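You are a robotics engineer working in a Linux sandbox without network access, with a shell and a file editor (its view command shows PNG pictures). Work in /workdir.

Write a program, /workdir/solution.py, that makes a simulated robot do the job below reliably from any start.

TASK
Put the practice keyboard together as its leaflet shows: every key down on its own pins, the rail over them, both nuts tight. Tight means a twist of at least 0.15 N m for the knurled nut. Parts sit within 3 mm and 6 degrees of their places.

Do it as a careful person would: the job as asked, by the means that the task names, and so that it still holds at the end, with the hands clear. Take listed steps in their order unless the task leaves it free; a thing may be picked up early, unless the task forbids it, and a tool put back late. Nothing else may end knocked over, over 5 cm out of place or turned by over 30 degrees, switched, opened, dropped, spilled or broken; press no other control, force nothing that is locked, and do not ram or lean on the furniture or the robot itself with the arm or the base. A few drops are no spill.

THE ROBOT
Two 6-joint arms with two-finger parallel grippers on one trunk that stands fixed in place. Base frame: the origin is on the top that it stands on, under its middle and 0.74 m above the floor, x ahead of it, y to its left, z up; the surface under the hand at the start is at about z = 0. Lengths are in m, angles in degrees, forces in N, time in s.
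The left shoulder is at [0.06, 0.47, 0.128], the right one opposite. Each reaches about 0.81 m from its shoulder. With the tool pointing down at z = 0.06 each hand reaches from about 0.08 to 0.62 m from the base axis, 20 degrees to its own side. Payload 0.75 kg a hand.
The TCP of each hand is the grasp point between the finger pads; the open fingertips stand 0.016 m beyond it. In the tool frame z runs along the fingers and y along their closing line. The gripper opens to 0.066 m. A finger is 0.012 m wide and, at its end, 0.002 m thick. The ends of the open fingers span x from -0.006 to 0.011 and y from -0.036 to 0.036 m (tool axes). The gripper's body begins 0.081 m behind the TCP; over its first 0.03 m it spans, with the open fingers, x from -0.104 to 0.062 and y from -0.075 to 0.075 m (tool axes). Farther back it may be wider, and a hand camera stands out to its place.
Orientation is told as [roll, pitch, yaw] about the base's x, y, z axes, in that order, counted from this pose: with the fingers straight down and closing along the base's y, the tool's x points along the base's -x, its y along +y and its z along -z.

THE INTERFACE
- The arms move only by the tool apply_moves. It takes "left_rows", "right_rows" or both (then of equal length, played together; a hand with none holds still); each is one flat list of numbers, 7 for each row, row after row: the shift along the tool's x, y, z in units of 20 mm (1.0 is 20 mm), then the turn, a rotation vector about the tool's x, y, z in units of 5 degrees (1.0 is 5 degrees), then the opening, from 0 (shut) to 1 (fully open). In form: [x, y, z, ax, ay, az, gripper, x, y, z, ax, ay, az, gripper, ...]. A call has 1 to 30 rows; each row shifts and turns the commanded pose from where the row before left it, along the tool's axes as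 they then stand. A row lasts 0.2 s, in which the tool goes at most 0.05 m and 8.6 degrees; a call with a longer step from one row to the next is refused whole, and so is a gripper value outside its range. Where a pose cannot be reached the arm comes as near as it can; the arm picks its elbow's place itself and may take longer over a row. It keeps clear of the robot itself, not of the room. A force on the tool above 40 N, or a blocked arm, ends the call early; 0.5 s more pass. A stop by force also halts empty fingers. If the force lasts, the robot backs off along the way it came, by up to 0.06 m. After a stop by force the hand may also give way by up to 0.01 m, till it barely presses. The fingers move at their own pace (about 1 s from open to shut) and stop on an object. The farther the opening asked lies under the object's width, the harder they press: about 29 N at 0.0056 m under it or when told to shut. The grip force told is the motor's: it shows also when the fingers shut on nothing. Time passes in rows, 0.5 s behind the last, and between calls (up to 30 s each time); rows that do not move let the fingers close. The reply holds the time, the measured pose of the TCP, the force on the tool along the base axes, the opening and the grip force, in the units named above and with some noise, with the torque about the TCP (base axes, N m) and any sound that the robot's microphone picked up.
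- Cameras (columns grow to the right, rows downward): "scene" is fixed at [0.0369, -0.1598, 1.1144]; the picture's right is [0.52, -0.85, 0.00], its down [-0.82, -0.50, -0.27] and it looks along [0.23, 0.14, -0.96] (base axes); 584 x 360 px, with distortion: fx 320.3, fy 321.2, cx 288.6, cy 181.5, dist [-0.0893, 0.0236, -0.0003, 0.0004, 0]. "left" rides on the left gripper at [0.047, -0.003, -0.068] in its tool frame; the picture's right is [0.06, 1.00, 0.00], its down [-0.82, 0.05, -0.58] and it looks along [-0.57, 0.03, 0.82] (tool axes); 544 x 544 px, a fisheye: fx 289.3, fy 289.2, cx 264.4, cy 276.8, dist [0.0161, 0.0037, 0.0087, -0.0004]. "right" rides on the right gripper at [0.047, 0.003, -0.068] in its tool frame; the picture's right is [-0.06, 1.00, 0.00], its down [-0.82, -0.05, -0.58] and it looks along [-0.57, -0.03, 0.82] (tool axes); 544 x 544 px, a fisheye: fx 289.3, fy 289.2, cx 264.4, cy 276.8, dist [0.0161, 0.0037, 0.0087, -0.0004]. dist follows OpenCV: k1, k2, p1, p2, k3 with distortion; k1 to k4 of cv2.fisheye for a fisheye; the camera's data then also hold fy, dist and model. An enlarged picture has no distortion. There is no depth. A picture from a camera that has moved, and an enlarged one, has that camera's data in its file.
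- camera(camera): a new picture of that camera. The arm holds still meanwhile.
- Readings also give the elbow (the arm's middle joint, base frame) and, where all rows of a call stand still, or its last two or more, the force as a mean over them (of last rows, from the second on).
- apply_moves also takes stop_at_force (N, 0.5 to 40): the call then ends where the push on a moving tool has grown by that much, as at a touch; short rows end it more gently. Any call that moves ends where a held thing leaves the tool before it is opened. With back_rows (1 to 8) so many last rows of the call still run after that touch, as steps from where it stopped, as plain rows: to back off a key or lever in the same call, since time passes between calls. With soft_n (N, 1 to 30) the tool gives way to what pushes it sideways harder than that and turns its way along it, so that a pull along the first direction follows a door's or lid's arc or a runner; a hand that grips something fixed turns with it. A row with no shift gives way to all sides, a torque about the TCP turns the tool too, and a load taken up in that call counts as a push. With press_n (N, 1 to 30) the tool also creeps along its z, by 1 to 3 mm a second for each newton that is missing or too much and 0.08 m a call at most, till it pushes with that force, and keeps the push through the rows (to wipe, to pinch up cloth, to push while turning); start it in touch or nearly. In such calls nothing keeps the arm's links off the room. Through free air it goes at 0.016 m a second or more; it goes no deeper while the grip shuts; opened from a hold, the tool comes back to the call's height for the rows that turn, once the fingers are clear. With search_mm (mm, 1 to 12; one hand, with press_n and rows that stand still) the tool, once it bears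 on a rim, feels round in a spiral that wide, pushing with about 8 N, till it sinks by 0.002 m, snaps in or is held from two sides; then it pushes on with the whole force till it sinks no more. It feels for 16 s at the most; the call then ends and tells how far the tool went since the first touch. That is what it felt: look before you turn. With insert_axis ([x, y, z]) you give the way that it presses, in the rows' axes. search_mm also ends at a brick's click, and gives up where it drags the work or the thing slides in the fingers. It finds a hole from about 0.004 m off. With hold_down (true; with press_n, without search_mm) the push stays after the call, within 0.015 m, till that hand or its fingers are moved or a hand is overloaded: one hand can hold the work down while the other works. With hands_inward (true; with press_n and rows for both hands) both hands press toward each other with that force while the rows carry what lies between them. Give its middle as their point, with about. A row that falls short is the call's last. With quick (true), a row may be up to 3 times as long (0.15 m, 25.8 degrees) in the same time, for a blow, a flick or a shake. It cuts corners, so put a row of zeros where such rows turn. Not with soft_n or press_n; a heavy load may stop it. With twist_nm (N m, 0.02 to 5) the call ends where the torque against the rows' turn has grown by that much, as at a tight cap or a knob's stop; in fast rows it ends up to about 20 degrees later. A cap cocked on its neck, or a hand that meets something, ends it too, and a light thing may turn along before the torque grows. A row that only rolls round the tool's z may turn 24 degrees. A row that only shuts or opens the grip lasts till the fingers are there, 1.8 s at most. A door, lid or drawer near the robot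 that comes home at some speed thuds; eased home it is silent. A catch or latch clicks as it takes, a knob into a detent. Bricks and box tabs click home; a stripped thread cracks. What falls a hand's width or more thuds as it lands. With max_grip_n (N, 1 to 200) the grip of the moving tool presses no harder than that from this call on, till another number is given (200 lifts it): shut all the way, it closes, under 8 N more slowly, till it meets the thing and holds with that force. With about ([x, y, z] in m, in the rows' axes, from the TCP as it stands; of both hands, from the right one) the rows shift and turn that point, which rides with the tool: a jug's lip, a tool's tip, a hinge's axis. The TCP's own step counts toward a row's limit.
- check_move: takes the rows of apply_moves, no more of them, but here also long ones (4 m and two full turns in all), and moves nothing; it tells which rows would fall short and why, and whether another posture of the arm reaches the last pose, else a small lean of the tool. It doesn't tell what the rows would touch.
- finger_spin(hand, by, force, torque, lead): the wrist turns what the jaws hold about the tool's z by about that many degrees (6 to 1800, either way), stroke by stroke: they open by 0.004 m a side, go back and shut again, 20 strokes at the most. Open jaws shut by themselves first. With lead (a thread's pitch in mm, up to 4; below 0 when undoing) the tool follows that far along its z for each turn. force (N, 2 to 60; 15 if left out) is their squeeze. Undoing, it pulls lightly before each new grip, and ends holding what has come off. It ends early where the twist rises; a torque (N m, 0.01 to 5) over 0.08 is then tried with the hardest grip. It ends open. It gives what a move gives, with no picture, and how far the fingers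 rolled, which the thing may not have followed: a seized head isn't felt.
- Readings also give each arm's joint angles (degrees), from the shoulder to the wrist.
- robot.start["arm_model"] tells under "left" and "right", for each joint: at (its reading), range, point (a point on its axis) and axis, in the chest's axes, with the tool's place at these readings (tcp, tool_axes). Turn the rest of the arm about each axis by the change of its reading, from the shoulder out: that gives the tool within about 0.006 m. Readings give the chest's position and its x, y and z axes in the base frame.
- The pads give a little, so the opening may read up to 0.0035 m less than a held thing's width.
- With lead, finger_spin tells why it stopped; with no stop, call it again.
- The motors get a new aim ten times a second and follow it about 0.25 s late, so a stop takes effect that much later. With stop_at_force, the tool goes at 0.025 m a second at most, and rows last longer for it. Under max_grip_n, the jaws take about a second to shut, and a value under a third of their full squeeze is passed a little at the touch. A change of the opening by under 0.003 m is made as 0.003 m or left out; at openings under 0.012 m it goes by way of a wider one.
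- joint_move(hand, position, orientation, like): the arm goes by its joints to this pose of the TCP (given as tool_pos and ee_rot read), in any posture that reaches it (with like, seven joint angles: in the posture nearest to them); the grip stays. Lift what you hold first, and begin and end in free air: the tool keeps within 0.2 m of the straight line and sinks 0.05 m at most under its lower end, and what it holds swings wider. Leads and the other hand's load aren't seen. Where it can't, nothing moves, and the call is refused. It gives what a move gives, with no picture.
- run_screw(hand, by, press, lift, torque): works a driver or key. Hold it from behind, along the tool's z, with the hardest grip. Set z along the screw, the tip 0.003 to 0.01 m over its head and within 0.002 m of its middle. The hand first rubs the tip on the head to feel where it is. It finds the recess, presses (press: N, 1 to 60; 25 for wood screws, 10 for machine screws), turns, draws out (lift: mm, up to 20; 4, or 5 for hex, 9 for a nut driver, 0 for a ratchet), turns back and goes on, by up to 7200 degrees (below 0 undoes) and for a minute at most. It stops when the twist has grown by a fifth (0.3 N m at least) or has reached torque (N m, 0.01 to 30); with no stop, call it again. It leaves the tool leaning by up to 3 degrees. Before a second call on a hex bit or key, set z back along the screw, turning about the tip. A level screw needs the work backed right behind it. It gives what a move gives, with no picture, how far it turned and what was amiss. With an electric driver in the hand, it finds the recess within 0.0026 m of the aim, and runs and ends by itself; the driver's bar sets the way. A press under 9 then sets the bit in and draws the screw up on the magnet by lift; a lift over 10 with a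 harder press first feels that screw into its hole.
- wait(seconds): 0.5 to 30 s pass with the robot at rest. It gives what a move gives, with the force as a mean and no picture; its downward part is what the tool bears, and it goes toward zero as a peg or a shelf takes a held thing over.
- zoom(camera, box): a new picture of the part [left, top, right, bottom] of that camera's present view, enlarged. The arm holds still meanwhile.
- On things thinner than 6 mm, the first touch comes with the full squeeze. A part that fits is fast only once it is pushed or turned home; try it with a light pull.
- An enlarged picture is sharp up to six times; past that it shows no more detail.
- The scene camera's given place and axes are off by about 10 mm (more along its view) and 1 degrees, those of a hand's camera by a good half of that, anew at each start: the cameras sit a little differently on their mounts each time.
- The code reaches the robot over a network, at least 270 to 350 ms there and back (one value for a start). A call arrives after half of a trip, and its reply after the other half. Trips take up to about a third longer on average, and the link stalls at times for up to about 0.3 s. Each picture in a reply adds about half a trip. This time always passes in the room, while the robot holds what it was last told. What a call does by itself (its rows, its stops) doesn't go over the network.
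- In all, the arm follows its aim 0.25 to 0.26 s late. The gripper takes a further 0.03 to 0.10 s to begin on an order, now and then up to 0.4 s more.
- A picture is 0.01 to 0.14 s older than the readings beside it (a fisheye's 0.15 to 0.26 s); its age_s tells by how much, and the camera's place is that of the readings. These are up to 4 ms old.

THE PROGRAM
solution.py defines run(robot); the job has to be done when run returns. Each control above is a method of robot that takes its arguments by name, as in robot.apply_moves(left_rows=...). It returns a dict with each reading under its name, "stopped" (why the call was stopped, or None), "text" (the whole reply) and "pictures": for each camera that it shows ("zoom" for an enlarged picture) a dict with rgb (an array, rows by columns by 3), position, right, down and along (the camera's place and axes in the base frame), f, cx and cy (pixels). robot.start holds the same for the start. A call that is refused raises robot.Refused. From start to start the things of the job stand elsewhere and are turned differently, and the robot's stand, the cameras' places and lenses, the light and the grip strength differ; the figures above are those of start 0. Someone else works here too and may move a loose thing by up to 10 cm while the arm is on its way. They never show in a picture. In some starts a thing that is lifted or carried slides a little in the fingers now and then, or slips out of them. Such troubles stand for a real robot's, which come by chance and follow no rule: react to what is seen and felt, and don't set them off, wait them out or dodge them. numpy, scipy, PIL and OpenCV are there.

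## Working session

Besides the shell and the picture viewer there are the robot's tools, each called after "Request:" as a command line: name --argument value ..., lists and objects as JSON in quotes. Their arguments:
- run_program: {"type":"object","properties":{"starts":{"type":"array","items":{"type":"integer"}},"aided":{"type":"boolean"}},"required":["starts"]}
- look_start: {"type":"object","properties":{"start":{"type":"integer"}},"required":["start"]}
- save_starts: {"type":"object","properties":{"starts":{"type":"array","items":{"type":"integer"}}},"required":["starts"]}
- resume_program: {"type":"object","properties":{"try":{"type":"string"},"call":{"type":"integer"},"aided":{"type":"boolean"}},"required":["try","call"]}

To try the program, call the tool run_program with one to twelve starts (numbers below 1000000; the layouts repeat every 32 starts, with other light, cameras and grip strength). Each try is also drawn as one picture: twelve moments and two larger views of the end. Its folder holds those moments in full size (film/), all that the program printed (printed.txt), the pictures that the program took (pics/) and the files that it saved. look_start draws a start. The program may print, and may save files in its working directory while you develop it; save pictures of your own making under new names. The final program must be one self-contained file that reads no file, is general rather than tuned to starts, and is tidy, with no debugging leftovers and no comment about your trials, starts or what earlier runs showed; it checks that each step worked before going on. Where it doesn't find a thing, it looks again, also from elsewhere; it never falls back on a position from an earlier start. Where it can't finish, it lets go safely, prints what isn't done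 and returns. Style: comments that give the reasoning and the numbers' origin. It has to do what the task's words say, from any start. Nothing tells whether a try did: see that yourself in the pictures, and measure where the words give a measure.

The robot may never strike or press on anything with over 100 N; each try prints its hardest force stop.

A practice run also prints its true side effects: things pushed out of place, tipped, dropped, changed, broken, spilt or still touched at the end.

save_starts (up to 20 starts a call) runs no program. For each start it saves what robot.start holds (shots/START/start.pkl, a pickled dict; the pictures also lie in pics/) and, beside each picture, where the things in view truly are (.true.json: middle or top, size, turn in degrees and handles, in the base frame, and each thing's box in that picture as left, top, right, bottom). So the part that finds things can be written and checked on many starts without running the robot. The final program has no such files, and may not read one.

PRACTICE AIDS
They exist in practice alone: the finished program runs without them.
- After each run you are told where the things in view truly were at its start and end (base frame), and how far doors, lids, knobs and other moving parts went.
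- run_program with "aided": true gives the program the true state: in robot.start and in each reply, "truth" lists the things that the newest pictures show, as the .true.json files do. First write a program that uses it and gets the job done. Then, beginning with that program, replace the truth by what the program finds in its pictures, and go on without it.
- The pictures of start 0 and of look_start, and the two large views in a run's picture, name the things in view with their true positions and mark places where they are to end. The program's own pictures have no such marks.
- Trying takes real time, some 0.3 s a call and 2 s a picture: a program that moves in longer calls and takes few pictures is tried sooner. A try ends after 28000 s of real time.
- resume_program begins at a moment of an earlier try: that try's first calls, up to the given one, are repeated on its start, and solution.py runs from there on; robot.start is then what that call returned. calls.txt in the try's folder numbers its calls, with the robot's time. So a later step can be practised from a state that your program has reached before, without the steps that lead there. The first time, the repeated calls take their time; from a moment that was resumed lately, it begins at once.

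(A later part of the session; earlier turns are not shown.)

```bash
cd /workdir; cat src/3_arm.py src/4_map.py src/5_cal.py src/6_room.py
```

```text
# ---------------------------------------------------------------- one arm

# The cameras' places on the grippers as the robot gives them.
MOUNT = {'left': nudge([47, -2.74, -68.1, -28.09, -26.46, 83.63]),
         'right': nudge([47, 2.74, -68.1, -26.88, -28.54, 90.21])}
WIDE = 66.
SIDEWAYS = np.array([True, False, False, True, False, True])    # joints that rest while the tool goes straight down
STICK = np.array([0.08, 0.1, 0.1, 0.2, 0.1, 0.25])              # a joint doesn't follow smaller changes
CLOSE = np.array([0.07, 0.3, 0.45, 0.15, 0.4, 0.22])            # sideways, each of these is worth half a millimetre
EASE = (0.5, 0.2, 0.05, 0.)
LAG_LIMITS = [-0.8, -2.5, -1.2, -1.2, -1.4, -1.], [0.8, 1.2, 2., 1.2, 1., 1.]


class Trouble(Exception):
    """A step didn't work, so things have to be looked at anew."""


class Arm:
    """Moves one arm and takes its pictures, with the errors of its joints and camera taken out."""

    def __init__(self, robot, side):
        self.robot, self.side = robot, side
        self.errors = np.zeros(15)      # six joint offsets, the camera's mount, the arm's base
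        self.opening = WIDE
        # How far each joint trails its command when it moves down (first row) or up.
        self.lag = np.array([[-0.1, -1.0, -0.1, -0.2, -0.4, -0.25], [0.1, 0.2, 0.5, 0.2, 0.1, 0.25]])
        self.note(robot.start)
        self.command, self.adrift = self.q, False
        # The place given with a picture differs from the readings by a fixed shift.
        self.picture_shift = (1000 * np.array(robot.start['pictures'][side]['position'])
                              - (forward(side, self.q) @ MOUNT[side])[:3, 3])

    def note(self, reply):
        self.reply = reply
        roll, pitch, yaw = reply[self.side + '_ee_rot']
        self.q = inverse(self.side, tool_pose(1000 * np.array(reply[self.side + '_tool_pos']), yaw, pitch, roll))
        self.width = 1000 * reply[self.side + '_opening']

    def true_tool(self, q, errors):
        return shift(*errors[12:]) @ forward(self.side, q + errors[:6])

    def true_camera(self, q, errors):
        return self.true_tool(q, errors) @ MOUNT[self.side] @ nudge(errors[6:12])

    @property
    def tool(self):
        return self.true_tool(self.q, self.errors)

    def joints_for(self, T):
        return inverse(self.side, shift(*-self.errors[12:]) @ T) - self.errors[:6]

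    def play(self, commands, **options):
        """Runs through a list of commanded joint angles."""
        rows = []
        for q in commands:
            step = gap(forward(self.side, self.command), forward(self.side, q))
            # A row may go 50 mm and 8.6 degrees, or roll by 24, and is given in units of 20 mm and 5 degrees.
            most = 22 if abs(step[:5]).max() < 1e-6 else 7
            count = int(max(np.linalg.norm(step[:3]) / 40, np.linalg.norm(step[3:]) / most)) + 1
            for part in np.linspace(self.command, q, count + 1)[1:]:
                step = gap(forward(self.side, self.command), forward(self.side, part)).round(7)
                rows += [*(step[:3] / 20).tolist(), *(step[3:] / 5).tolist(), self.opening / WIDE]
                self.command = part
        for first in range(0, len(rows), 7 * 30):
            self.note(self.robot.apply_moves(**{self.side + '_rows': rows[first:first + 7 * 30]}, **options))
            if self.reply['stopped']:
                self.command, self.adrift = self.q, True
                raise Trouble(self.reply['stopped'])

    def follow(self, path, free=True, **options):
        """Goes through a list of joint angles, each joint's command leading by its lag."""
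        commands, rest, lead = [], self.q, self.command - self.q
        way, run = np.zeros(6), np.zeros(6)
        for q in path:
            step = q - rest
            moving = (abs(step) > STICK) | (step * way > 0)
            run = np.where(moving, step + run * (step * way > 0), run)
            way, rest = np.sign(run), np.where(moving, q, rest)
            lead = np.where(moving, self.lag[(way > 0).astype(int), np.arange(6)], lead)
            commands.append(rest + lead)
        self.play(commands, **options)
        # What a joint is still short of after a real move, it gets as more lead the next time it goes that way.
        real = (abs(run) > 0.4) & free
        self.lag[(way > 0).astype(int)[real], real] += 0.4 * np.clip(rest - self.q, -1, 1)[real]
        self.lag = np.clip(self.lag, *LAG_LIMITS)

    def line(self, q, T, pace=30.):
        """Joint angles along a straight way from q to T. The tool turns as the joints do, so within their range."""
        start, goal = self.true_tool(q, self.errors), self.joints_for(T)
        count = int(max(np.linalg.norm(T[:3, 3] - start[:3, 3]) / pace, abs(goal - q).max() / 5)) + 1
        path = []
        for share in np.arange(1, count + 1) / count:
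            U = self.true_tool(q + share * (goal - q), self.errors)
            U[:3, 3] = start[:3, 3] + share * (T[:3, 3] - start[:3, 3])
            between = self.joints_for(U)
            path.append(between if between[2] > 25 else q + share * (goal - q))
        return path

    def go(self, T, pace=30., first=(), free=True):
        """A straight move, after the joint angles in first. It ends gently, so the joints stop where they should."""
        path = [self.q, *first]
        *path, goal = path + self.line(path[-1], T, pace)
        self.follow(path[1:] + [goal + s * (path[-1] - goal) for s in EASE], free)

    def settle(self, T, slack=1., tries=6):
        """Comes down to T afresh until all joints are close to it; small corrections would only stick and slip."""
        goal = self.joints_for(T)
        back = self.joints_for(shift(z=8) @ T) - goal + SIDEWAYS * 0.7
        for _ in range(tries):
            off = abs(self.q - goal) > slack * CLOSE
            if not off.any():
                break
            self.follow([np.where(off | ~SIDEWAYS, goal + s * back, self.q) for s in (1, 1, *EASE)])

    def anchor(self):
        """Makes the commanded pose known again after the robot has changed it by itself."""
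        T = forward(self.side, self.q)
        angles = Rotation.from_matrix((T @ turn('y', 180))[:3, :3]).as_euler('xyz', degrees=True)
        self.command, self.adrift = self.q, False
        self.note(self.robot.joint_move(hand=self.side, position=(T[:3, 3] / 1000).tolist(),
                                        orientation=angles.tolist(), like=list(self.reply[self.side + '_joint angles'])))

    def grip(self, opening):
        self.opening = opening
        self.play([self.command])

    def lift(self, height, pace=15.):
        self.go(shift(z=height) @ self.tool, pace)
        if self.adrift:
            self.anchor()

    def view(self, picture):
        """The joints creep after a move, so their angles are taken from the picture's own place."""
        given = shift(*(1000 * np.array(picture['position']) - self.picture_shift))
        given[:3, :3] = Rotation.from_matrix(np.c_[picture['right'], picture['down'], picture['along']]).as_matrix()
        return View(picture, self, inverse(self.side, given @ inv(MOUNT[self.side])))

    def look(self):
        return self.view(self.robot.camera(camera=self.side)['pictures'][self.side])


# ---------------------------------------------------------------- finding things from above

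CELL = 2.
GRID = np.stack(np.meshgrid(np.arange(0, 760, CELL), np.arange(-800, 800, CELL), indexing='ij'), -1)


def table_colour(view):
    """The brown that fills most of a picture. Colours are taken relative to it, which cancels the light."""
    r, g, b = (pixels := view.rgb[::4, ::4].reshape(-1, 3)).T
    brown = pixels[(g > 0.52 * r) & (g < 0.82 * r) & (b < 0.8 * g) & (r > 70)]
    return np.percentile(brown, 60, axis=0) if len(brown) > 200 else np.array(COLOUR['table'], float)


def from_above(view, height):
    """The picture laid on a level plane, and how steeply it sees each cell (0: not at all)."""
    points = np.dstack([GRID, np.full(GRID.shape[:2], height)])
    pixels = view.project(points)
    coarse = np.stack(np.meshgrid(*[np.arange(2., n, 4) for n in view.size]), -1)
    hidden = np.isfinite(view.expect([], coarse.reshape(-1, 2))[0]).reshape(coarse.shape[:2])
    hidden = cv2.dilate(hidden.astype(np.uint8), np.ones((5, 5)))
    hidden = cv2.remap(hidden, *(pixels / 4).astype(np.float32).transpose(2, 0, 1), cv2.INTER_NEAREST)
    rays = view.pose[:3, 3] - points
    steep = rays[..., 2] / np.linalg.norm(rays, axis=2)
    return view.at(pixels) / table_colour(view), steep * (view.inside(pixels) & (hidden == 0) & (steep > 0.4))


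def mosaic(views, height):
    """Each cell from the view that sees it most steeply; unseen cells pass for bare table."""
    image, best = np.ones(GRID.shape[:2] + (3,), np.float32), np.zeros(GRID.shape[:2])
    for view in views:
        colours, steep = from_above(view, height)
        better = steep > best
        image[better], best[better] = colours[better], steep[better]
    return image


def tint(relative):
    """Two colour ratios, which shadows leave alone, and a little of the brightness. Bare table gives zeros."""
    red, green, blue = np.moveaxis(np.log(relative + 0.02), -1, 0)
    # Limited to ivory's values, or a few cells of bright colour would outweigh a whole key.
    return np.dstack([2 * (green - red), blue - red, 0.4 * green]).clip(-1, 1).astype(np.float32)


def template(shape, lie):
    """A lying shape's tint from above with a rim of table, and where the first cell is in the shape's place."""
    low, high = np.sort(moved(lie, shape.bounds), axis=0)[:, :2]
    rim = 10
    x, y = (np.arange(a - rim, b + rim + 1, CELL) for a, b in zip(low, high))
    eye = np.array([0.01, 0.01, 5000])
    rays = np.stack(np.meshgrid(x, y, 0, indexing='ij'), -1).reshape(-1, 3) - eye
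    depth, colour = shape.cast(lie, eye, rays / eye[2])
    colour = np.where(np.isfinite(depth)[:, None], colour / COLOUR['table'], 1)
    return cv2.blur(tint(colour.reshape(len(x), len(y), 3)), (2, 2)), np.array([x[0], y[0]]) - CELL / 2


def matches(image, shape, lie=np.eye(4), count=1, step=4):
    """Where a shape that lies like this best matches a mosaic: (correlation, pose), the best first."""
    pattern, corner = template(shape, lie)
    seen = np.argwhere((image != 1).any(2))
    outline = cv2.convexHull(seen.astype(np.int32))[:, 0] * CELL + GRID[0, 0]
    # A little noise keeps the faint grain of the table from matching anything.
    image = tint(image) + np.random.default_rng(0).normal(0, 0.06, image.shape).astype(np.float32)
    found = []
    for yaw in range(0, 360, step):
        R = turn('z', yaw)[:2, :2]
        low, high = (outline @ R).min(0) - 30, (outline @ R).max(0) + 30
        size = np.maximum((high - low) / CELL, pattern.shape[:2]).astype(int)
        warp = np.c_[R[::-1, ::-1], ((R @ low - GRID[0, 0]) / CELL)[::-1]]
        turned = cv2.warpAffine(image, warp, tuple(size[::-1]), flags=cv2.INTER_LINEAR | cv2.WARP_INVERSE_MAP,
                                borderMode=cv2.BORDER_REPLICATE)
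        score = cv2.matchTemplate(turned, pattern, cv2.TM_CCOEFF_NORMED)
        peaks = np.argwhere((score == cv2.dilate(score, np.ones((9, 9)))) & (score > 0.35))
        found += [(score[tuple(cell)], flat(*R @ (low + CELL * cell - corner), yaw) @ lie) for cell in peaks]
    best, middle = [], shape.bounds.mean(0)
    for score, T in sorted(found, key=lambda match: -match[0]):
        if len(best) < count and all(shape.distance(moved(inv(U) @ T, middle)) > 6 for _, U in best):
            best.append((score, T))
    return best


def erase(image, scene):
    """Paints known things out of a mosaic, so that they can't be taken for others."""
    for shape, T in scene:
        (x0, y0, z0), (x1, y1, z1) = shape.bounds + [[-4], [4]]
        corners = moved(T, [(x, y, z) for x in (x0, x1) for y in (y0, y1) for z in (z0, z1)])
        cells = np.rint((corners[:, :2] - GRID[0, 0]) / CELL).astype(np.int32)
        cv2.fillConvexPoly(image, cv2.convexHull(cells[:, ::-1].copy()), (1.001,) * 3)


def best_views(views, shape, T, count):
    """The views that show the most of a shape, and from the closest."""
    def worth(view):
        points = moved(T, shape.points[::10])
        pixels = view.project(points)
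        seen = view.inside(pixels) & np.isinf(view.expect([], pixels)[0])
        return np.sum(seen / np.linalg.norm(points - view.pose[:3, 3], axis=1)**2)

    return sorted(views, key=worth, reverse=True)[:count]


def dot_likeness(view, note, T):
    """Cosine between a note's colour and that of a key's dot, both as steps from the white beside it."""
    angles = np.arange(16) * np.pi / 8
    ring = np.c_[np.cos(angles), np.sin(angles), 0 * angles]
    # The letter takes up the dot's inner 5 mm.
    dot, white = (np.median(view.at(view.project(moved(T, r * ring + (HEAD_X[note] - PIN_X[note], y, 18)))[None])[0], 0)
                  for r, y in ((6.3, -94.6), (5, -74)))
    seen, wanted = contrast(dot, white), contrast(np.array(COLOUR[note]), np.array(COLOUR['ivory']))
    return seen @ wanted / (np.linalg.norm(seen) + 0.02) / np.linalg.norm(wanted)

# ---------------------------------------------------------------- calibration

# Standard deviations of Arm.errors, after the sizes that the robot's description gives for them.
ERROR_SPREAD = np.array([2, 0.5, 0.5, 3, 3, 3, 6, 6, 6, 0.7, 0.7, 0.7, 1, 1, 1])


def calibrate(sightings, bed):
    """Sets the arms' errors so that all sightings agree on one level bed, and returns its pose.

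    A sighting is a view, the bed's pose in that camera's frame, and that pose's information matrix.
    """
    arms = list(dict.fromkeys(view.arm for view, _, _ in sightings))
    floor = np.diag(np.square([0.3, 0.3, 0.3, 0.15, 0.15, 0.15]))    # what the joint model leaves over
    weights = [np.linalg.cholesky(np.linalg.inv(np.linalg.inv(H) + floor)).T for _, _, H in sightings]

    def misfit(x):
        errors = dict(zip(arms, x[3:].reshape(-1, 15)))
        rows = [W @ gap(view.arm.true_camera(view.q, errors[view.arm]) @ seen, flat(*x[:3]))
                for (view, seen, _), W in zip(sightings, weights)]
        # A sighting that is far off counts less and less, as it is likely a wrong fit.
        rows = [row / (1 + row @ row / 25)**0.25 for row in rows]
        return np.concatenate(rows + [e / ERROR_SPREAD for e in errors.values()])

    x = least_squares(misfit, np.concatenate([bed[:2, 3], [yaw_of(bed)]] + [arm.errors for arm in arms])).x
    for arm, errors in zip(arms, x[3:].reshape(-1, 15)):
        arm.errors = errors
    return flat(*x[:3])


# ---------------------------------------------------------------- where the hands may go

# The hand's outline in the tool's frame, measured in the other hand's pictures: the fingers' cross-sections as
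# (z, x from, x to, thickness), then corners of the fingers' rail, the camera, the bracket behind, and the wrist.
FINGER = [(16, -6, 6, 2), (8, -6, 8, 5.5), (0, -8, 10, 9), (-10, -10, 14, 13), (-20, -13, 18, 17), (-30, -17, 21, 20),
          (-40, -22, 24, 22), (-55, -30, 30, 22)]
BODY = np.array([(x, y, z) for xs, half, zs in (((-25, 25), 76, (-75, -103)), ((62,), 22, (-66, -95)),
                                                ((-118, -60), 30, (-94, -140)), ((-40, 40), 40, (-225,)))
                 for x in xs for y in np.linspace(-half, half, 5) for z in zs])
CARD_LEAN, CARD_TOP = 0.3, 340.     # the leaflets lean back by 20 degrees; 0.3 leaves a reserve


def hand_points(opening):
    return np.r_[BODY, [(x, s * (opening / 2 + y), z) for z, *xs, thick in FINGER
                        for x in xs for y in (0, thick) for s in (-1, 1)]]


def reachable(arm, T):
    """Within the joints' ranges, and with the elbow bent enough to leave room for lag and corrections."""
    q = arm.joints_for(T)
    return (q > [-170, -95, 30, -100, 15, -170]).all() and (q < [170, 66, 170, 100, 121, 170]).all()


def card_feet(views):
    """Points along the lower edges of the standing leaflets: the near side of any wide pale area."""
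    pale = (tint(mosaic(views, 0))[..., 1] > 0.5).astype(np.uint8)
    pale[:int(380 / CELL)] = 0
    pale[-1] = 1
    outlines = cv2.findContours(cv2.morphologyEx(pale, cv2.MORPH_CLOSE, np.ones((3, 3))), cv2.RETR_EXTERNAL,
                                cv2.CHAIN_APPROX_SIMPLE)[0]
    wide = cv2.morphologyEx(cv2.fillPoly(pale, outlines, 1), cv2.MORPH_OPEN, np.ones((31, 31)))
    feet = GRID[wide.argmax(0), np.arange(wide.shape[1])][wide.any(0)]
    return feet[feet[:, 0] < 620][::3]


def clearance(points, feet):
    """The least distance of these points from the leaflets and from the robot's mast."""
    mast = np.hypot(points[:, 0], points[:, 1]) - np.where(points[:, 2] < 90, 50, 30)
    ahead = feet[:, 0] + CARD_LEAN * points[:, 2:] - points[:, :1]
    cards = np.hypot(np.maximum(ahead, 0), points[:, 1:2] - feet[:, 1])[points[:, 2] < CARD_TOP]
    return min(mast.min(), cards.min(initial=np.inf))


def viewpoints(arm, target, feet, low, high, seed=0):
    """Up to 100 safe tool poses that look down on a point, with the camera between low and high of it."""
    random, poses = np.random.default_rng(seed), []
    for _ in range(3000):
        x, y, z = away = random.uniform(low, high)
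        T = tool_pose(target + away, np.arctan2(-y, -x) / RAD, -np.arctan2(np.hypot(x, y), z) / RAD)
        # Tipped by 10 degrees, the camera has the point well clear of the fingers.
        T = T @ turn('z', random.uniform(-180, 180)) @ turn('y', 10) @ shift(*-MOUNT[arm.side][:3, 3])
        if np.hypot(x, y) < 1.2 * z and reachable(arm, T) and reachable(arm, T @ shift(z=15)) and T[2, 3] > 140 \
                and clearance(moved(T, hand_points(WIDE)), feet) > 50:
            poses.append(T)
            if len(poses) == 100:
                break
    return poses


def bed_viewpoints(arm, bed, feet, count):
    """Tool poses that look at the bed and, taken together, tell the most about the arm's errors."""
    poses, jacobians = viewpoints(arm, bed[:3, 3], feet, (-220, -450, 190), (120, 450, 380)), []
    for q in map(arm.joints_for, poses):
        seen = inv(arm.true_camera(q, arm.errors)) @ bed
        J = np.array([gap(bed, arm.true_camera(q, arm.errors + e) @ seen) for e in np.diag(ERROR_SPREAD)]).T
        # A fit is good to about 0.5 mm and 0.2 degrees from 250 mm away, and worse from farther.
        noise = np.repeat([0.5, 0.2], 3) * (np.linalg.norm(seen[:3, 3]) / 250)**1.5
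        jacobians.append(np.c_[J, 50 * np.eye(6)[:, [0, 1, 5]]] / noise[:, None])
    information, chosen = np.eye(18), []
    for _ in range(min(count, len(poses))):
        best = np.argmax([np.linalg.slogdet(information + J.T @ J)[1] for J in jacobians])
        J = jacobians.pop(best)
        information += J.T @ J
        chosen.append(poses.pop(best))
    return sorted(chosen, key=lambda T: arm.joints_for(T)[5])
```

```bash
cd /workdir; cat src/7_plan.py; cat dev/x2.py; cat dev/mk.sh
```

```text
# ---------------------------------------------------------------- planning

CARRY = 125.        # the TCP's height on the way: a held part then passes about 35 above the studs
LAY_BY = 3.         # the cost of laying a part down on the way; a grasp that leans by 20 degrees costs 1
TIP = 16.           # the fingertips stand this far beyond the TCP
GAP = 7.            # room between each open finger and the part; the hand lands within 2 or 3 mm of its aim


class Part:
    def __init__(self, kind):
        self.kind, self.shape = kind, SHAPES[kind]
        self.pose = None        # None while it has to be looked for
        self.seat = None        # its pose in the bed's frame once it is in place

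    def at_rest(self):
        """Its pose laid exactly on the table, unless it is too far from that to be lying there."""
        lie = self.shape.lie(roll_of(self.pose))
        T = self.pose @ inv(lie)
        return levelled(T) @ lie if T[2, 3] < 7 and T[2, 2] > np.cos(4 * RAD) else self.pose


class Grasp:
    """A way to hold a part. Only a fine one shows the camera enough, and leaves room, to fit the part to the bed."""

    def __init__(self, lie, tips, width, cost, yaw, pitch=0, roll=0):
        self.lie, self.y, self.width = lie, tips[1], width
        self.pose = turn('y', -lie) @ tool_pose(tips, yaw, pitch, roll) @ shift(z=-TIP)
        self.fine = lie == cost == roll == 0 and abs(pitch) <= 20
        self.lean = np.hypot(pitch, roll)
        self.cost = cost + (pitch / 20)**2 + (roll / 10)**2 + 0.3 * (yaw < 0)
        self.outline = hand_points(width + 2 * GAP)
        # Once lifted, a part turns flat against the pads.
        self.lifted = Grasp(lie, tips, width, cost, yaw, pitch) if roll else self


@lru_cache(None)
def grasps(kind, lie):
    """All grasps for a kind of part, from places along it given as (y, height of the fingertips, width, cost)."""
    if kind == 'nut':
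        return [Grasp(0, (0, 0, 4), 23.5, 0, yaw, pitch) for pitch in (0, -20, 20, -30, 30) for yaw in range(0, 360, 30)]
    width, height = {'rail': (22, 12), 'sharp': (11.5, 18)}.get(kind) or (TAIL_WIDTH[kind], 18)
    x = height / 2 * np.sin(lie * RAD)
    if lie == 180:
        places = [(y, -10, width, cost) for y, cost in ((15, 1), (60, 2), (35, 2))]
    elif lie:
        places = [(y, 3.5 - width / 2, height, cost) for y, cost in ((30, 0), (15, 1), (60, 1), (80, 4))]
    elif kind == 'rail':
        places = [(y, 3.5, width, abs(y) / 15) for y in (0, -30, 30, -60, 60, -90, 90)]
    elif kind == 'sharp':
        places = [(-20, 20, 10, 0), (-45, 18, 10, 4), (15, 8, width, 1), (45, 8, width, 2)]
    else:
        # Beside the F and the high C there is no gap for a finger, so they are held higher up.
        places = [(-18, 11 if kind in ('green', 'pink') else 8, width, 0), (-48, 8, width, 2), (20, 8, width, 1),
                  (50, 8, width, 3)]
    return sorted((Grasp(lie, (x, y, z), width, cost, yaw, pitch, roll)
                   for y, z, width, cost in places for yaw in (90, -90)
                   for pitch in (0, -10, 10, -20, 20, -30, 30, -40, 40) for roll in (0, -12, 12, -24, 24)),
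                  key=lambda grasp: grasp.cost)


def raised(T):
    """The tool's pose lifted to where it, and what it holds, passes over everything but the leaflets."""
    return shift(z=max(0, CARRY - T[2, 3])) @ T


def ranked(options):
    return sorted((option for option in options if option[0] < np.inf), key=lambda option: option[0])


class Table:
    """What stands where, and which moves that allows."""

    def __init__(self, arms, kinds):
        self.arms, self.parts = arms, [Part(kind) for kind in kinds]
        self.bed, self.feet = None, np.zeros((0, 2))

    def other(self, arm):
        return self.arms[arm is self.arms[0]]

    def loose(self):
        return [part for part in self.parts if part.pose is not None and part.seat is None]

    def scene(self, without=None):
        return [(BED, self.bed)] + [(part.shape, part.pose) for part in self.parts
                                    if part is not without and part.pose is not None]

    def room(self, points, without=None):
        """How far each point is from the nearest thing."""
        return np.min([shape.distance(moved(inv(T), points)) for shape, T in self.scene(without)], axis=0)

    def effort(self, arm, part, pose, grasp, on_bed=False):
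        """The cost of having the hand on a part at that pose: tight room and a stretched arm count. inf: can't."""
        T = pose @ grasp.pose
        stretch = np.linalg.norm(moved(raised(T), [0, 0, -HAND]) - SHOULDER[arm.side])
        if stretch > 600 or not (reachable(arm, T) and reachable(arm, raised(T))):
            return np.inf
        points = moved(T, grasp.outline)
        room = min(clearance(points, self.feet) - 10, points[:len(BODY), 2].min() - 5)
        if not on_bed:
            room = self.room(points[points[:, 2] < STUD_TOP + 10], part).min(initial=room)
        return np.inf if room < 1.5 else max(0, stretch - 570) / 15 + max(0, 7 - room)**2 / 8

    def takes(self, part):
        """(cost, arm, grasp) for all ways to pick a part up, the cheapest first."""
        on_pins = part.pose[2, 3] > PLATE and part.kind in KEYS and abs(gap(self.bed, part.pose)[[1, 5]] - (PIN_Y, 0)).max() < 3
        return ranked((grasp.cost + self.effort(arm, part, part.pose, grasp, on_pins and grasp.fine), arm, grasp)
                      for arm in self.arms for grasp in grasps(part.kind, roll_of(part.pose)))

    def free_places(self, part):
        """(cost, pose) for places near the middle where a part could lie well clear of everything else."""
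        x, y, yaw = np.random.default_rng(0).uniform((60, -330, 0), (520, 330, 360), (6000, 3)).T
        poses = np.array([flat(*place) for place in zip(x, y, yaw)])
        low, high = part.shape.bounds
        spine = np.array([((low[0] + high[0]) / 2, y, 5) for y in np.linspace(low[1], high[1], 12)])
        points = np.array([moved(T, spine) for T in poses])
        room = self.room(points, part).min(1) - (high[0] - low[0]) / 2
        return [(max(0, 22 - r) / 6, T) for T, P, r in zip(poses, points, room)
                if r > 10 and clearance(P, self.feet) > 25]

    def route(self, part, seats):
        """(cost, arm, grasp, seat, lay-by) for an upright part's next move.

        It goes to one of the seats, or else to a place on the table from where a better grasp can get it there.
        """
        def cheapest(options, pose, limit, lifted=False):
            best = np.inf, None, None, None
            for cost, arm, grasp, *seat in options:
                if cost >= min(limit, best[0]):
                    break
                cost += self.effort(arm, part, pose, grasp.lifted if lifted else grasp)
                if cost < min(limit, best[0]):
                    best = cost, arm, grasp, seat[0] if seat else None
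            return best

        takes = self.takes(part)[:60]
        puts = ranked((grasp.cost + self.effort(arm, part, self.bed @ seat, grasp, True), arm, grasp, seat)
                      for seat in seats for arm in self.arms for grasp in grasps(part.kind, 0) if grasp.fine)
        best = *cheapest(puts, part.pose, np.inf), None
        if takes and puts and best[0] > LAY_BY:
            # Where one lay-by won't do, any place that a plain grasp reaches is a start.
            plain = [(3 * LAY_BY + puts[0][0], arm, grasp) for arm in self.arms for grasp in grasps(part.kind, 0)[:2]]
            for cost, pose in self.free_places(part):
                cost += LAY_BY
                cost += min(cheapest(puts, pose, best[0] - cost - takes[0][0])[0],
                            cheapest(plain, pose, best[0] - cost - takes[0][0])[0] + abs(pose[1, 3]) / 100)
                first, arm, grasp, _ = cheapest(takes, pose, best[0] - cost, True)
                if first + cost < best[0]:
                    best = first + cost, arm, grasp, None, pose
        return best

    def meeting(self, giver, part, grasp):
        """A pose in the air, and the other hand's grasp, to take over a tipped part by its neighbouring faces.

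        The hands lean 45 degrees each toward their own sides, which keeps their bodies apart; the fingers
        cross, so they stay 45 mm from each other along the part.
        """
        lie = 90 if grasp.lie == 180 else 0
        between = {90: 45, 180: 135, 270: 315}[grasp.lie]
        for second in grasps(part.kind, lie):
            if grasp.lean <= 10 and second.lean == 0 and abs(second.y - grasp.y) >= 45:
                for yaw in (90, -90):
                    pose = flat(280, 0, yaw, CARRY + 15) @ turn('y', between)
                    if (pose @ grasp.pose)[1, 2] * SIGN[giver.side] < 0 and reachable(giver, pose @ grasp.pose) \
                            and reachable(self.other(giver), pose @ second.pose):
                        return pose, second
        return None

    def stroke(self, arm, stud, pose):
        """The longest clockwise run of tool poses about a stud that starts from this pose at some yaw."""
        best, run = [], []
        for yaw in range(720, 0, -7):
            T = turn('z', yaw) @ pose
            U = shift(*stud) @ T
            free = (reachable(arm, U) and reachable(arm, shift(z=25) @ U) and abs(arm.joints_for(U)[5]) < 160
                    and clearance(moved(U, hand_points(WIDE)), self.feet) > 10)
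            run = run + [T] if free else []
            best = max(best, run, key=len)
        return best


import pickle,builtins,traceback,time
np.set_printoptions(precision=2,suppress=True,linewidth=200)
LOG=[]; TRUTH=[]; TAG=['']
def _look(self):
    r=self.robot.camera(camera=self.side); p=r['pictures'][self.side]; v=self.view(p)
    LOG.append(dict(tag=TAG[0],side=self.side,q=v.q,pic={k:x for k,x in p.items() if k!='rgb'},width=self.width,errors=self.errors.copy(),fits=[],truth=r.get('truth'),t=r['t']))
    v.n=len(LOG)-1; v.log=LOG[-1]; TRUTH.append(r.get('truth') or []); return v
Arm.look=_look
def print(*a):
    with open('log.txt','a') as f: builtins.print(*a,file=f)
    if isinstance(a[0],str) and (': ' in a[0] or a[0].startswith('The key')): builtins.print(a[0][:110],*a[1:],'@',len(LOG))
def gs(g):
    R=Rotation.from_matrix((turn('y',g.lie)@g.pose@turn('y',180))[:3,:3]).as_euler('ZYX',degrees=True); return '%d/%d/%d/%d'%(g.y,*R.round())
def named(truth,part): return [k for k in truth or [] if k['name'].split()[0]==part.kind or part.kind in('rail','nut') and part.kind in k['name']]
def tr(arm,part):
    K=named(arm.reply.get('truth'),part) or named(TRUTH[-1] if TRUTH else [],part)
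    if not K: return ''
    k=min(K,key=lambda k:np.linalg.norm(1000*np.array(k['centre'])-arm.tool[:3,3])); return (k['centre'],k['tilt'],k['yaw'])
def err(part):
    c=moved(part.pose,part.shape.bounds.mean(0)); K=[k for t in TRUTH[-20:] for k in named(t,part)] or [k for t in TRUTH for k in named(t,part)]
    return 'err %.0f'%min((np.linalg.norm(1000*np.array(k['centre'])-c) for k in K),default=-1)
_install=Job.install
def install(self,kind,seats):
    TAG[0]=kind; self.save(); return _install(self,kind,seats)
Job.install=install
def save(self):
    STATES.append(dict(n=len(LOG),t=max(a.reply['t'] for a in self.arms),bed=self.bed,feet=self.feet,parts=[(p.kind,p.pose,p.seat) for p in self.parts],arms=[(a.errors,a.lag.copy(),a.picture_shift) for a in self.arms]))
Job.save=save; STATES=[]
_recover=Job.recover
def recover(self): self.save(); return _recover(self)
Job.recover=recover
_run=run
def run(robot):
    try: _run(robot)
    except Exception: builtins.print(traceback.format_exc()[-900:])
    finally: pickle.dump(LOG,open('log.pkl','wb')); pickle.dump(STATES,open('states.pkl','wb')); builtins.print('cpu %.0f'%time.process_time())
#!/bin/bash
# usage: dev/mk.sh part-files... < extra
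cd /workdir
( for f in "$@"; do cat src/$f*.py; done; cat ) > solution.py
```

```bash
cd /workdir; sed -n 1,300p src/8_job.py
```

```text
# ---------------------------------------------------------------- looking

# The survey's lanes, as distances from the middle. The second set lies between the first.
LANES = (560, 330, 100), (660, 445, 215, 0)


class Lookout(Table):
    """Moves the hands about and keeps what is known of the table up to date."""

    def travel(self, arm, T, load=np.zeros((0, 3))):
        """Up, across and down to T. Where the straight way passes a leaflet or the mast, it bends round them."""
        def inward(U):
            return shift(np.clip(U[0, 3], 240, 300) - U[0, 3]) @ U

        def room(path):
            return min(clearance(moved(arm.true_tool(q, arm.errors), outline), self.feet) for q in path)

        if arm.adrift:
            arm.lift(max(10, CARRY - arm.tool[2, 3]))
        outline = np.r_[hand_points(arm.opening), load]
        start, end = raised(arm.tool), raised(T)
        ways = []
        for stops in ([], [inward(end)], [inward(start)], [inward(start), inward(end)]):
            path = [arm.q]
            for U in [start, *stops, end]:
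                if reachable(arm, U):
                    path += arm.line(path[-1], U)
            ways.append((min(room(path), 30) - 2 * len(stops), path[1:]))
        arm.go(T, 20, max(ways, key=lambda way: way[0])[1])

    def park(self, arm):
        """Ahead of its own shoulder a hand is out of the other's way."""
        T = tool_pose((280, 470 * SIGN[arm.side], 200))
        if np.linalg.norm(T[:3, 3] - arm.tool[:3, 3]) > 30:
            self.travel(arm, T)

    def survey(self, lanes):
        """Pictures of the whole table. The scene camera is too coarse for the parts, and the arms are in its way."""
        views = []
        for arm in self.arms:
            self.park(self.other(arm))
            arm.opening = WIDE
            for i, y in enumerate(lanes):
                for x, pitch in ((280, 10), (390, -15))[::(-1)**i]:
                    self.travel(arm, tool_pose((x, SIGN[arm.side] * y, 230), 0, pitch))
                    views.append(arm.look())
        return views

    def prepare(self):
        """Finds the bed, calibrates both arms on it, and finds the parts."""
        for lanes in LANES:
            views = self.survey(lanes)
            self.feet = card_feet(views)
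            found = matches(mosaic(views, 15), BED)
            if found and found[0][0] > 0.5:
                break
        else:
            raise Trouble('the key bed is not to be seen')
        self.bed, close_ups, sightings = found[0][1], [], []
        for arm in self.arms[::-1]:
            self.park(self.other(arm))
            for T in bed_viewpoints(arm, self.bed, self.feet, 9):
                self.travel(arm, T)
                close_ups.append(view := arm.look())
                # Until a few sightings have told an arm's errors, the bed may show centimetres from where it should.
                rough = sum(seen[0].arm is arm for seen in sightings) < 3 and matches(mosaic([view], 15), BED)
                guess = rough[0][1] if rough and rough[0][0] > 0.6 else self.bed
                T, quality, information = fit([view], BED, guess, (20, 20, 20, 5, 5, 5), (), (20, 10, 5, 2.5, 1.2))
                if quality > 0.35:
                    sightings.append((view, inv(view.pose) @ T, information))
                    self.bed = calibrate(sightings, self.bed)
        # With the errors known, each picture is fitted again from a close guess.
        for _ in range(2):
            fits = [(view, *fit([view.renewed()], BED, self.bed, (4, 4, 4, 1, 1, 1), (), (4, 2, 1.2))) for view in close_ups]
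            sightings = [(view, inv(view.pose) @ T, H) for view, T, quality, H in fits if quality > 0.35]
            if any(sum(seen[0].arm is arm for seen in sightings) < 4 for arm in self.arms):
                raise Trouble('too few good pictures of the bed to calibrate the arms')
            self.bed = calibrate(sightings, self.bed)
        print('cal', len(sightings), np.std([gap(self.bed, v.renewed().pose @ seen) for v, seen, H in sightings], 0), self.bed[:2, 3], yaw_of(self.bed))  # DBG
        views = [view.renewed() for view in views]
        self.feet = card_feet(views)
        self.search(views, 0.3, tipped=False)

    def search(self, views, least, tipped=True):
        """Looks for all parts whose place isn't known. Of their edges, at least this share has to show."""
        image = mosaic(views, 14)
        for family in (NOTES, ['sharp'], ['rail'], ['nut']):
            missing = [part for part in self.parts if part.kind in family and part.pose is None]
            if not missing:
                continue
            scene, found = self.scene(), []
            erase(image, scene)
            shape = missing[0].shape if len({part.kind for part in missing}) == 1 else ANY_WHITE
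            rolls = {'nut': [0], 'rail': [0, 90]}.get(family[0], [0, 90, 180, 270]) if tipped else [0]
            spread = (6, 8, 6, 3, 3, 3) if tipped else (6, 8, 1.5, 0.5, 0.5, 3)
            for roll in rolls:
                for match, T in matches(image, shape, shape.lie(roll), len(missing) + 4, 360 if family == ['nut'] else 4):
                    near = best_views(views, shape, T, 2)
                    T = fit(near, shape, T, spread, scene, (10, 5, 2.5, 1.2))[0]
                    for kind in {part.kind for part in missing}:
                        U, quality, _ = fit(near[:2 if tipped else 1], SHAPES[kind], T, (3, 3, 1.5, 0.5, 0.5, 1.5), scene, (6, 2.5, 1.2))
                        # Another kit with look-alikes lies at the table's end, so what is nearer the bed is likelier.
                        score = quality + match - np.linalg.norm((U - self.bed)[:2, 3]) / 1000
                        if kind in NOTES:
                            score += dot_likeness(near[0], kind, U) if roll == 0 else 0.8
                        if quality > (0.7 if kind == 'nut' else least):
                            found.append((score, kind, U, quality))
            for score, kind, T, quality in sorted(found, key=lambda candidate: -candidate[0]):
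                part = next((part for part in missing if part.kind == kind and part.pose is None), None)
                if part and self.room(moved(T, part.shape.bounds.mean(0))) > 3:
                    part.pose = T
                    part.pose = part.at_rest() if tipped else levelled(T)
                    print('  found', kind, '%.2f %.2f' % (score, quality), T[:3, 3], round(yaw_of(T)), roll_of(T), err(part))  # DBG

    def review(self, place, attempt):
        """Looks at a place from three sides. Parts that aren't where they were are searched for."""
        arm = min(self.arms, key=lambda arm: np.linalg.norm(place - SHOULDER[arm.side]))
        self.park(self.other(arm))
        arm.opening = WIDE
        poses = viewpoints(arm, place * [1, 1, 0], self.feet, (-220, -180, 200), (120, 180, 300), attempt)
        views = []
        for _ in range(3 if poses else 0):
            self.travel(arm, max(poses, key=lambda T: min((np.linalg.norm((T - view.tool)[:3, 3]) for view in views),
                                                          default=-np.linalg.norm(T[:2, 3] - place[:2]))))
            views.append(arm.look())
        if not views:
            return
        for part in self.loose():
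            if part.shape.distance(moved(inv(part.pose), place)) < 150:
                T, quality, _ = fit(best_views(views, part.shape, part.pose, 2), part.shape, part.pose,
                                    (3, 3, 2, 1, 1, 1.5), self.scene(part), (6, 2.5, 1.2))
                print('  review', part.kind, '%.2f' % quality, gap(part.pose, T))  # DBG
                part.pose = T if quality > 0.4 else None
        if np.linalg.norm((self.bed[:3, 3] - place)[:2]) < 200:
            self.sight_bed(best_views(views, BED, self.bed, 1)[0])
        self.search(views, 0.45)

    def sight(self, view, part, across, along):
        """Corrects the pose of a lying part from a picture, given how far it may be off."""
        T, quality, _ = fit([view], part.shape, part.at_rest(), (across, along, 1, 0.4, 0.4, across / 2),
                            self.scene(part), np.geomspace(1.5 * across, 1.2, 4))
        print('  sight', view.n, '%.2f' % quality, gap(part.pose, T))  # DBG
        view.log['fits'].append((part.kind, T))  # DBG
        if quality < 0.4 or part.kind in NOTES and roll_of(T) == 0 and across > 5 and dot_likeness(view, part.kind, T) < 0.5:
            raise Trouble('it is not where it was')
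        part.pose = T

    def sight_bed(self, view, guess=None):
        """The pose of the bed, with all that is in place on it, as this picture shows it.

        Close to the hand that is truer than any pose kept from elsewhere, as the arm's errors are in both alike.
        """
        shape = Shape(BED.parts + [piece for part in self.parts if part.seat is not None
                                   for piece in part.shape.parts_at(part.seat)], step=4)
        others = [(part.shape, part.pose) for part in self.loose()]

        def attempt(guess, spread, reaches=(4, 2, 1.2)):
            return fit([view], shape, guess, [spread, spread, *min(spread, 2.5) * np.array([0.6, 0.12, 0.12]), spread / 4],
                       others, reaches)[:2]

        fits = [attempt(self.bed, 2.5) if guess is None else attempt(guess, 0.8)]
        # The bed is loose. Where it fits poorly, it may have slid, or have been moved.
        if fits[0][1] < 0.45:
            fits.append(attempt(self.bed, 12, (16, 8, 4, 2, 1.2)))
        if max(quality for _, quality in fits) < 0.3:
            fits += [attempt(T, 12, (16, 8, 4, 2, 1.2)) for _, T in matches(mosaic([view], 25), shape)]
        T, quality = max(fits, key=lambda found: found[1] + 0.05 * (found is fits[0]))
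        print('  bed', view.n, ['%.2f' % q for _, q in fits], gap(self.bed, T))  # DBG
        view.log['fits'].append(('bed', T))  # DBG
        if quality < 0.22:
            raise Trouble('the bed is not to be made out')
        self.bed = levelled(T)
        for part in self.parts:
            if part.seat is not None:
                part.pose = self.bed @ part.seat
        return T


# ---------------------------------------------------------------- handling

class Hold:
    """A hand and the part that it deals with. pose is the part's in the tool's frame, while the fingers have it."""

    def __init__(self, table, arm, part, grasp):
        self.table, self.arm, self.part, self.grasp = table, arm, part, grasp
        self.pose = None

    def close(self):
        """Grips the part where the hand stands, and checks the width between the pads."""
        arm, part, grasp = self.arm, self.part, self.grasp
        x, y, z = (inv(arm.tool) @ part.pose @ grasp.pose)[:3, 3]
        print('  down %.1f %.1f %.1f' % (x, y, z))  # DBG
        if max(abs(x), abs(y), abs(z)) > 4.5:
            raise Trouble('the hand did not get to it')
        arm.grip(0)
        print('  width %.1f' % arm.width, grasp.width)  # DBG
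        # The pads give, so the opening reads up to 2 mm less than the width.
        if not -2.5 < arm.width - grasp.width < 1.8:
            part.pose = None
            raise Trouble(f'the fingers closed to {arm.width:.0f} mm')
        self.pose = shift(x, 0, z) @ inv(grasp.lifted.pose)

    def pick(self):
        table, arm, part, grasp = self.table, self.arm, self.part, self.grasp
        table.park(table.other(arm))
        arm.opening = WIDE
        hover = shift(z=75) @ part.pose @ grasp.pose
        # Only its ends tell where the rail is along its length, and only from here do both of them show.
        both_ends = part.kind == 'rail' and reachable(arm, raised(hover @ shift(40)))
        table.travel(arm, raised(hover @ shift(40)) if both_ends else hover)
        table.sight(arm.look(), part, 8, 8)
        arm.opening = grasp.width + 2 * GAP
        arm.go(shift(z=24) @ part.pose @ grasp.pose, 20)
        table.sight(arm.look(), part, 3, 0.5 if both_ends else 3)
        arm.settle(shift(z=20) @ part.pose @ grasp.pose, 1.5 if part.kind == 'nut' else 3)
        arm.go(part.pose @ grasp.pose, 7)
        self.close()
        arm.lift(45)
        self.look()

    def look(self):
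        """Finds the part's pose in the hand, where it may have slid along the pads or pivoted between them."""
        part, view = self.part, self.arm.look()
        if self.arm.width < 5:
            raise Trouble('it slipped out')
        spread = {'nut': (1.5, 1.5, 1.5, 1, 1, 0.1), 'rail': (1, 0.3, 0.7, 3, 0.5, 0.5)}.get(part.kind, (1, 3, 2, 3, 0.5, 0.5))
        fits = []
        for pivots in ((0,), (-10, 10), (-20, 20, -32, 32)):
            fits += [fit([view], part.shape, view.tool @ shift(z=TIP / 2) @ turn('y', pivot) @ shift(z=-TIP / 2) @ self.pose,
                         spread, self.table.scene(part), (6, 2.5, 1.2)) for pivot in pivots]
            T, quality, _ = max(fits, key=lambda found: found[1] + 0.04 * (found is fits[0]))
            if quality > (0.85 if len(fits) == 1 else 0.5):
                break
        print('  held', view.n, '%.2f' % quality, len(fits), gap(view.tool @ self.pose, T))  # DBG
        view.log['fits'].append((part.kind, T))  # DBG
        part.pose = T if quality > 0.25 else view.tool @ self.pose
        self.pose = inv(view.tool) @ part.pose
        return view

    def carry(self, pose):
        self.table.travel(self.arm, pose @ inv(self.pose), moved(self.pose, self.part.shape.points[::10]))

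    def release(self, room):
        self.part.pose, self.pose = self.arm.tool @ self.pose, None
        self.arm.grip(self.grasp.width + 2 * room)
        self.arm.lift(50)

    def lay_down(self, pose=None):
        """Lays the part down, at the best free place unless one is given."""
        table, arm, part, grasp = self.table, self.arm, self.part, self.grasp.lifted
        if pose is None:
            lie = part.shape.lie(grasp.lie)
            places = ranked((cost + np.linalg.norm((T - table.bed)[:2, 3]) / 100 + table.effort(arm, part, T @ lie, grasp), T @ lie)
                            for cost, T in table.free_places(part))
            if not places:
                raise Trouble('there is no room to lay it down')
            pose = places[0][1]
        self.carry(shift(z=25) @ pose)
        self.look()
        arm.go(pose @ inv(self.pose), 7)
        self.release(5)
        part.pose = part.at_rest()

    def hand_over(self, pose, second):
        """Has the other hand take the part in the air with a second grasp, and go on with it."""
        table, part, giver, taker = self.table, self.part, self.arm, self.table.other(self.arm)
        self.carry(pose)
        self.look()
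        taker.opening = second.width + 4 * GAP
        table.travel(taker, part.pose @ second.pose @ shift(z=-70))
        for back, spread in ((30, 6), (0, 2)):
            view = taker.look()
            T, quality, _ = fit([view], part.shape, part.pose, (spread, spread, 2, 1, 1, 1),
                                table.scene(part) + [(fingers(giver.width), giver.tool)], (8, 3, 1.2))
            print('  taker', view.n, '%.2f' % quality, gap(part.pose, T))  # DBG
            view.log['fits'].append((part.kind, T))  # DBG
            if quality < 0.3:
                raise Trouble('the other hand does not see it')
            part.pose = T
            taker.go(T @ second.pose @ shift(z=-back), 10)
        taken = Hold(table, taker, part, second)
        try:
            taken.close()
        except Trouble:
            taker.grip(second.width + 4 * GAP)
            taker.go(taker.tool @ shift(z=-70))
            raise
        self.arm, self.grasp, self.pose = taker, second, taken.pose
        giver.grip(giver.width + 4 * GAP)
        giver.go(giver.tool @ shift(z=-70), 15)
        table.park(giver)
        self.look()

    def fit_on(self, seat):
        """Lowers the part over its pins or studs, steering by pictures that show both it and the bed."""
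        table, arm, part = self.table, self.arm, self.part
        key = part.kind in KEYS
        entry = (PIN_TOP if key else STUD_TOP) - seat[2, 3]
```

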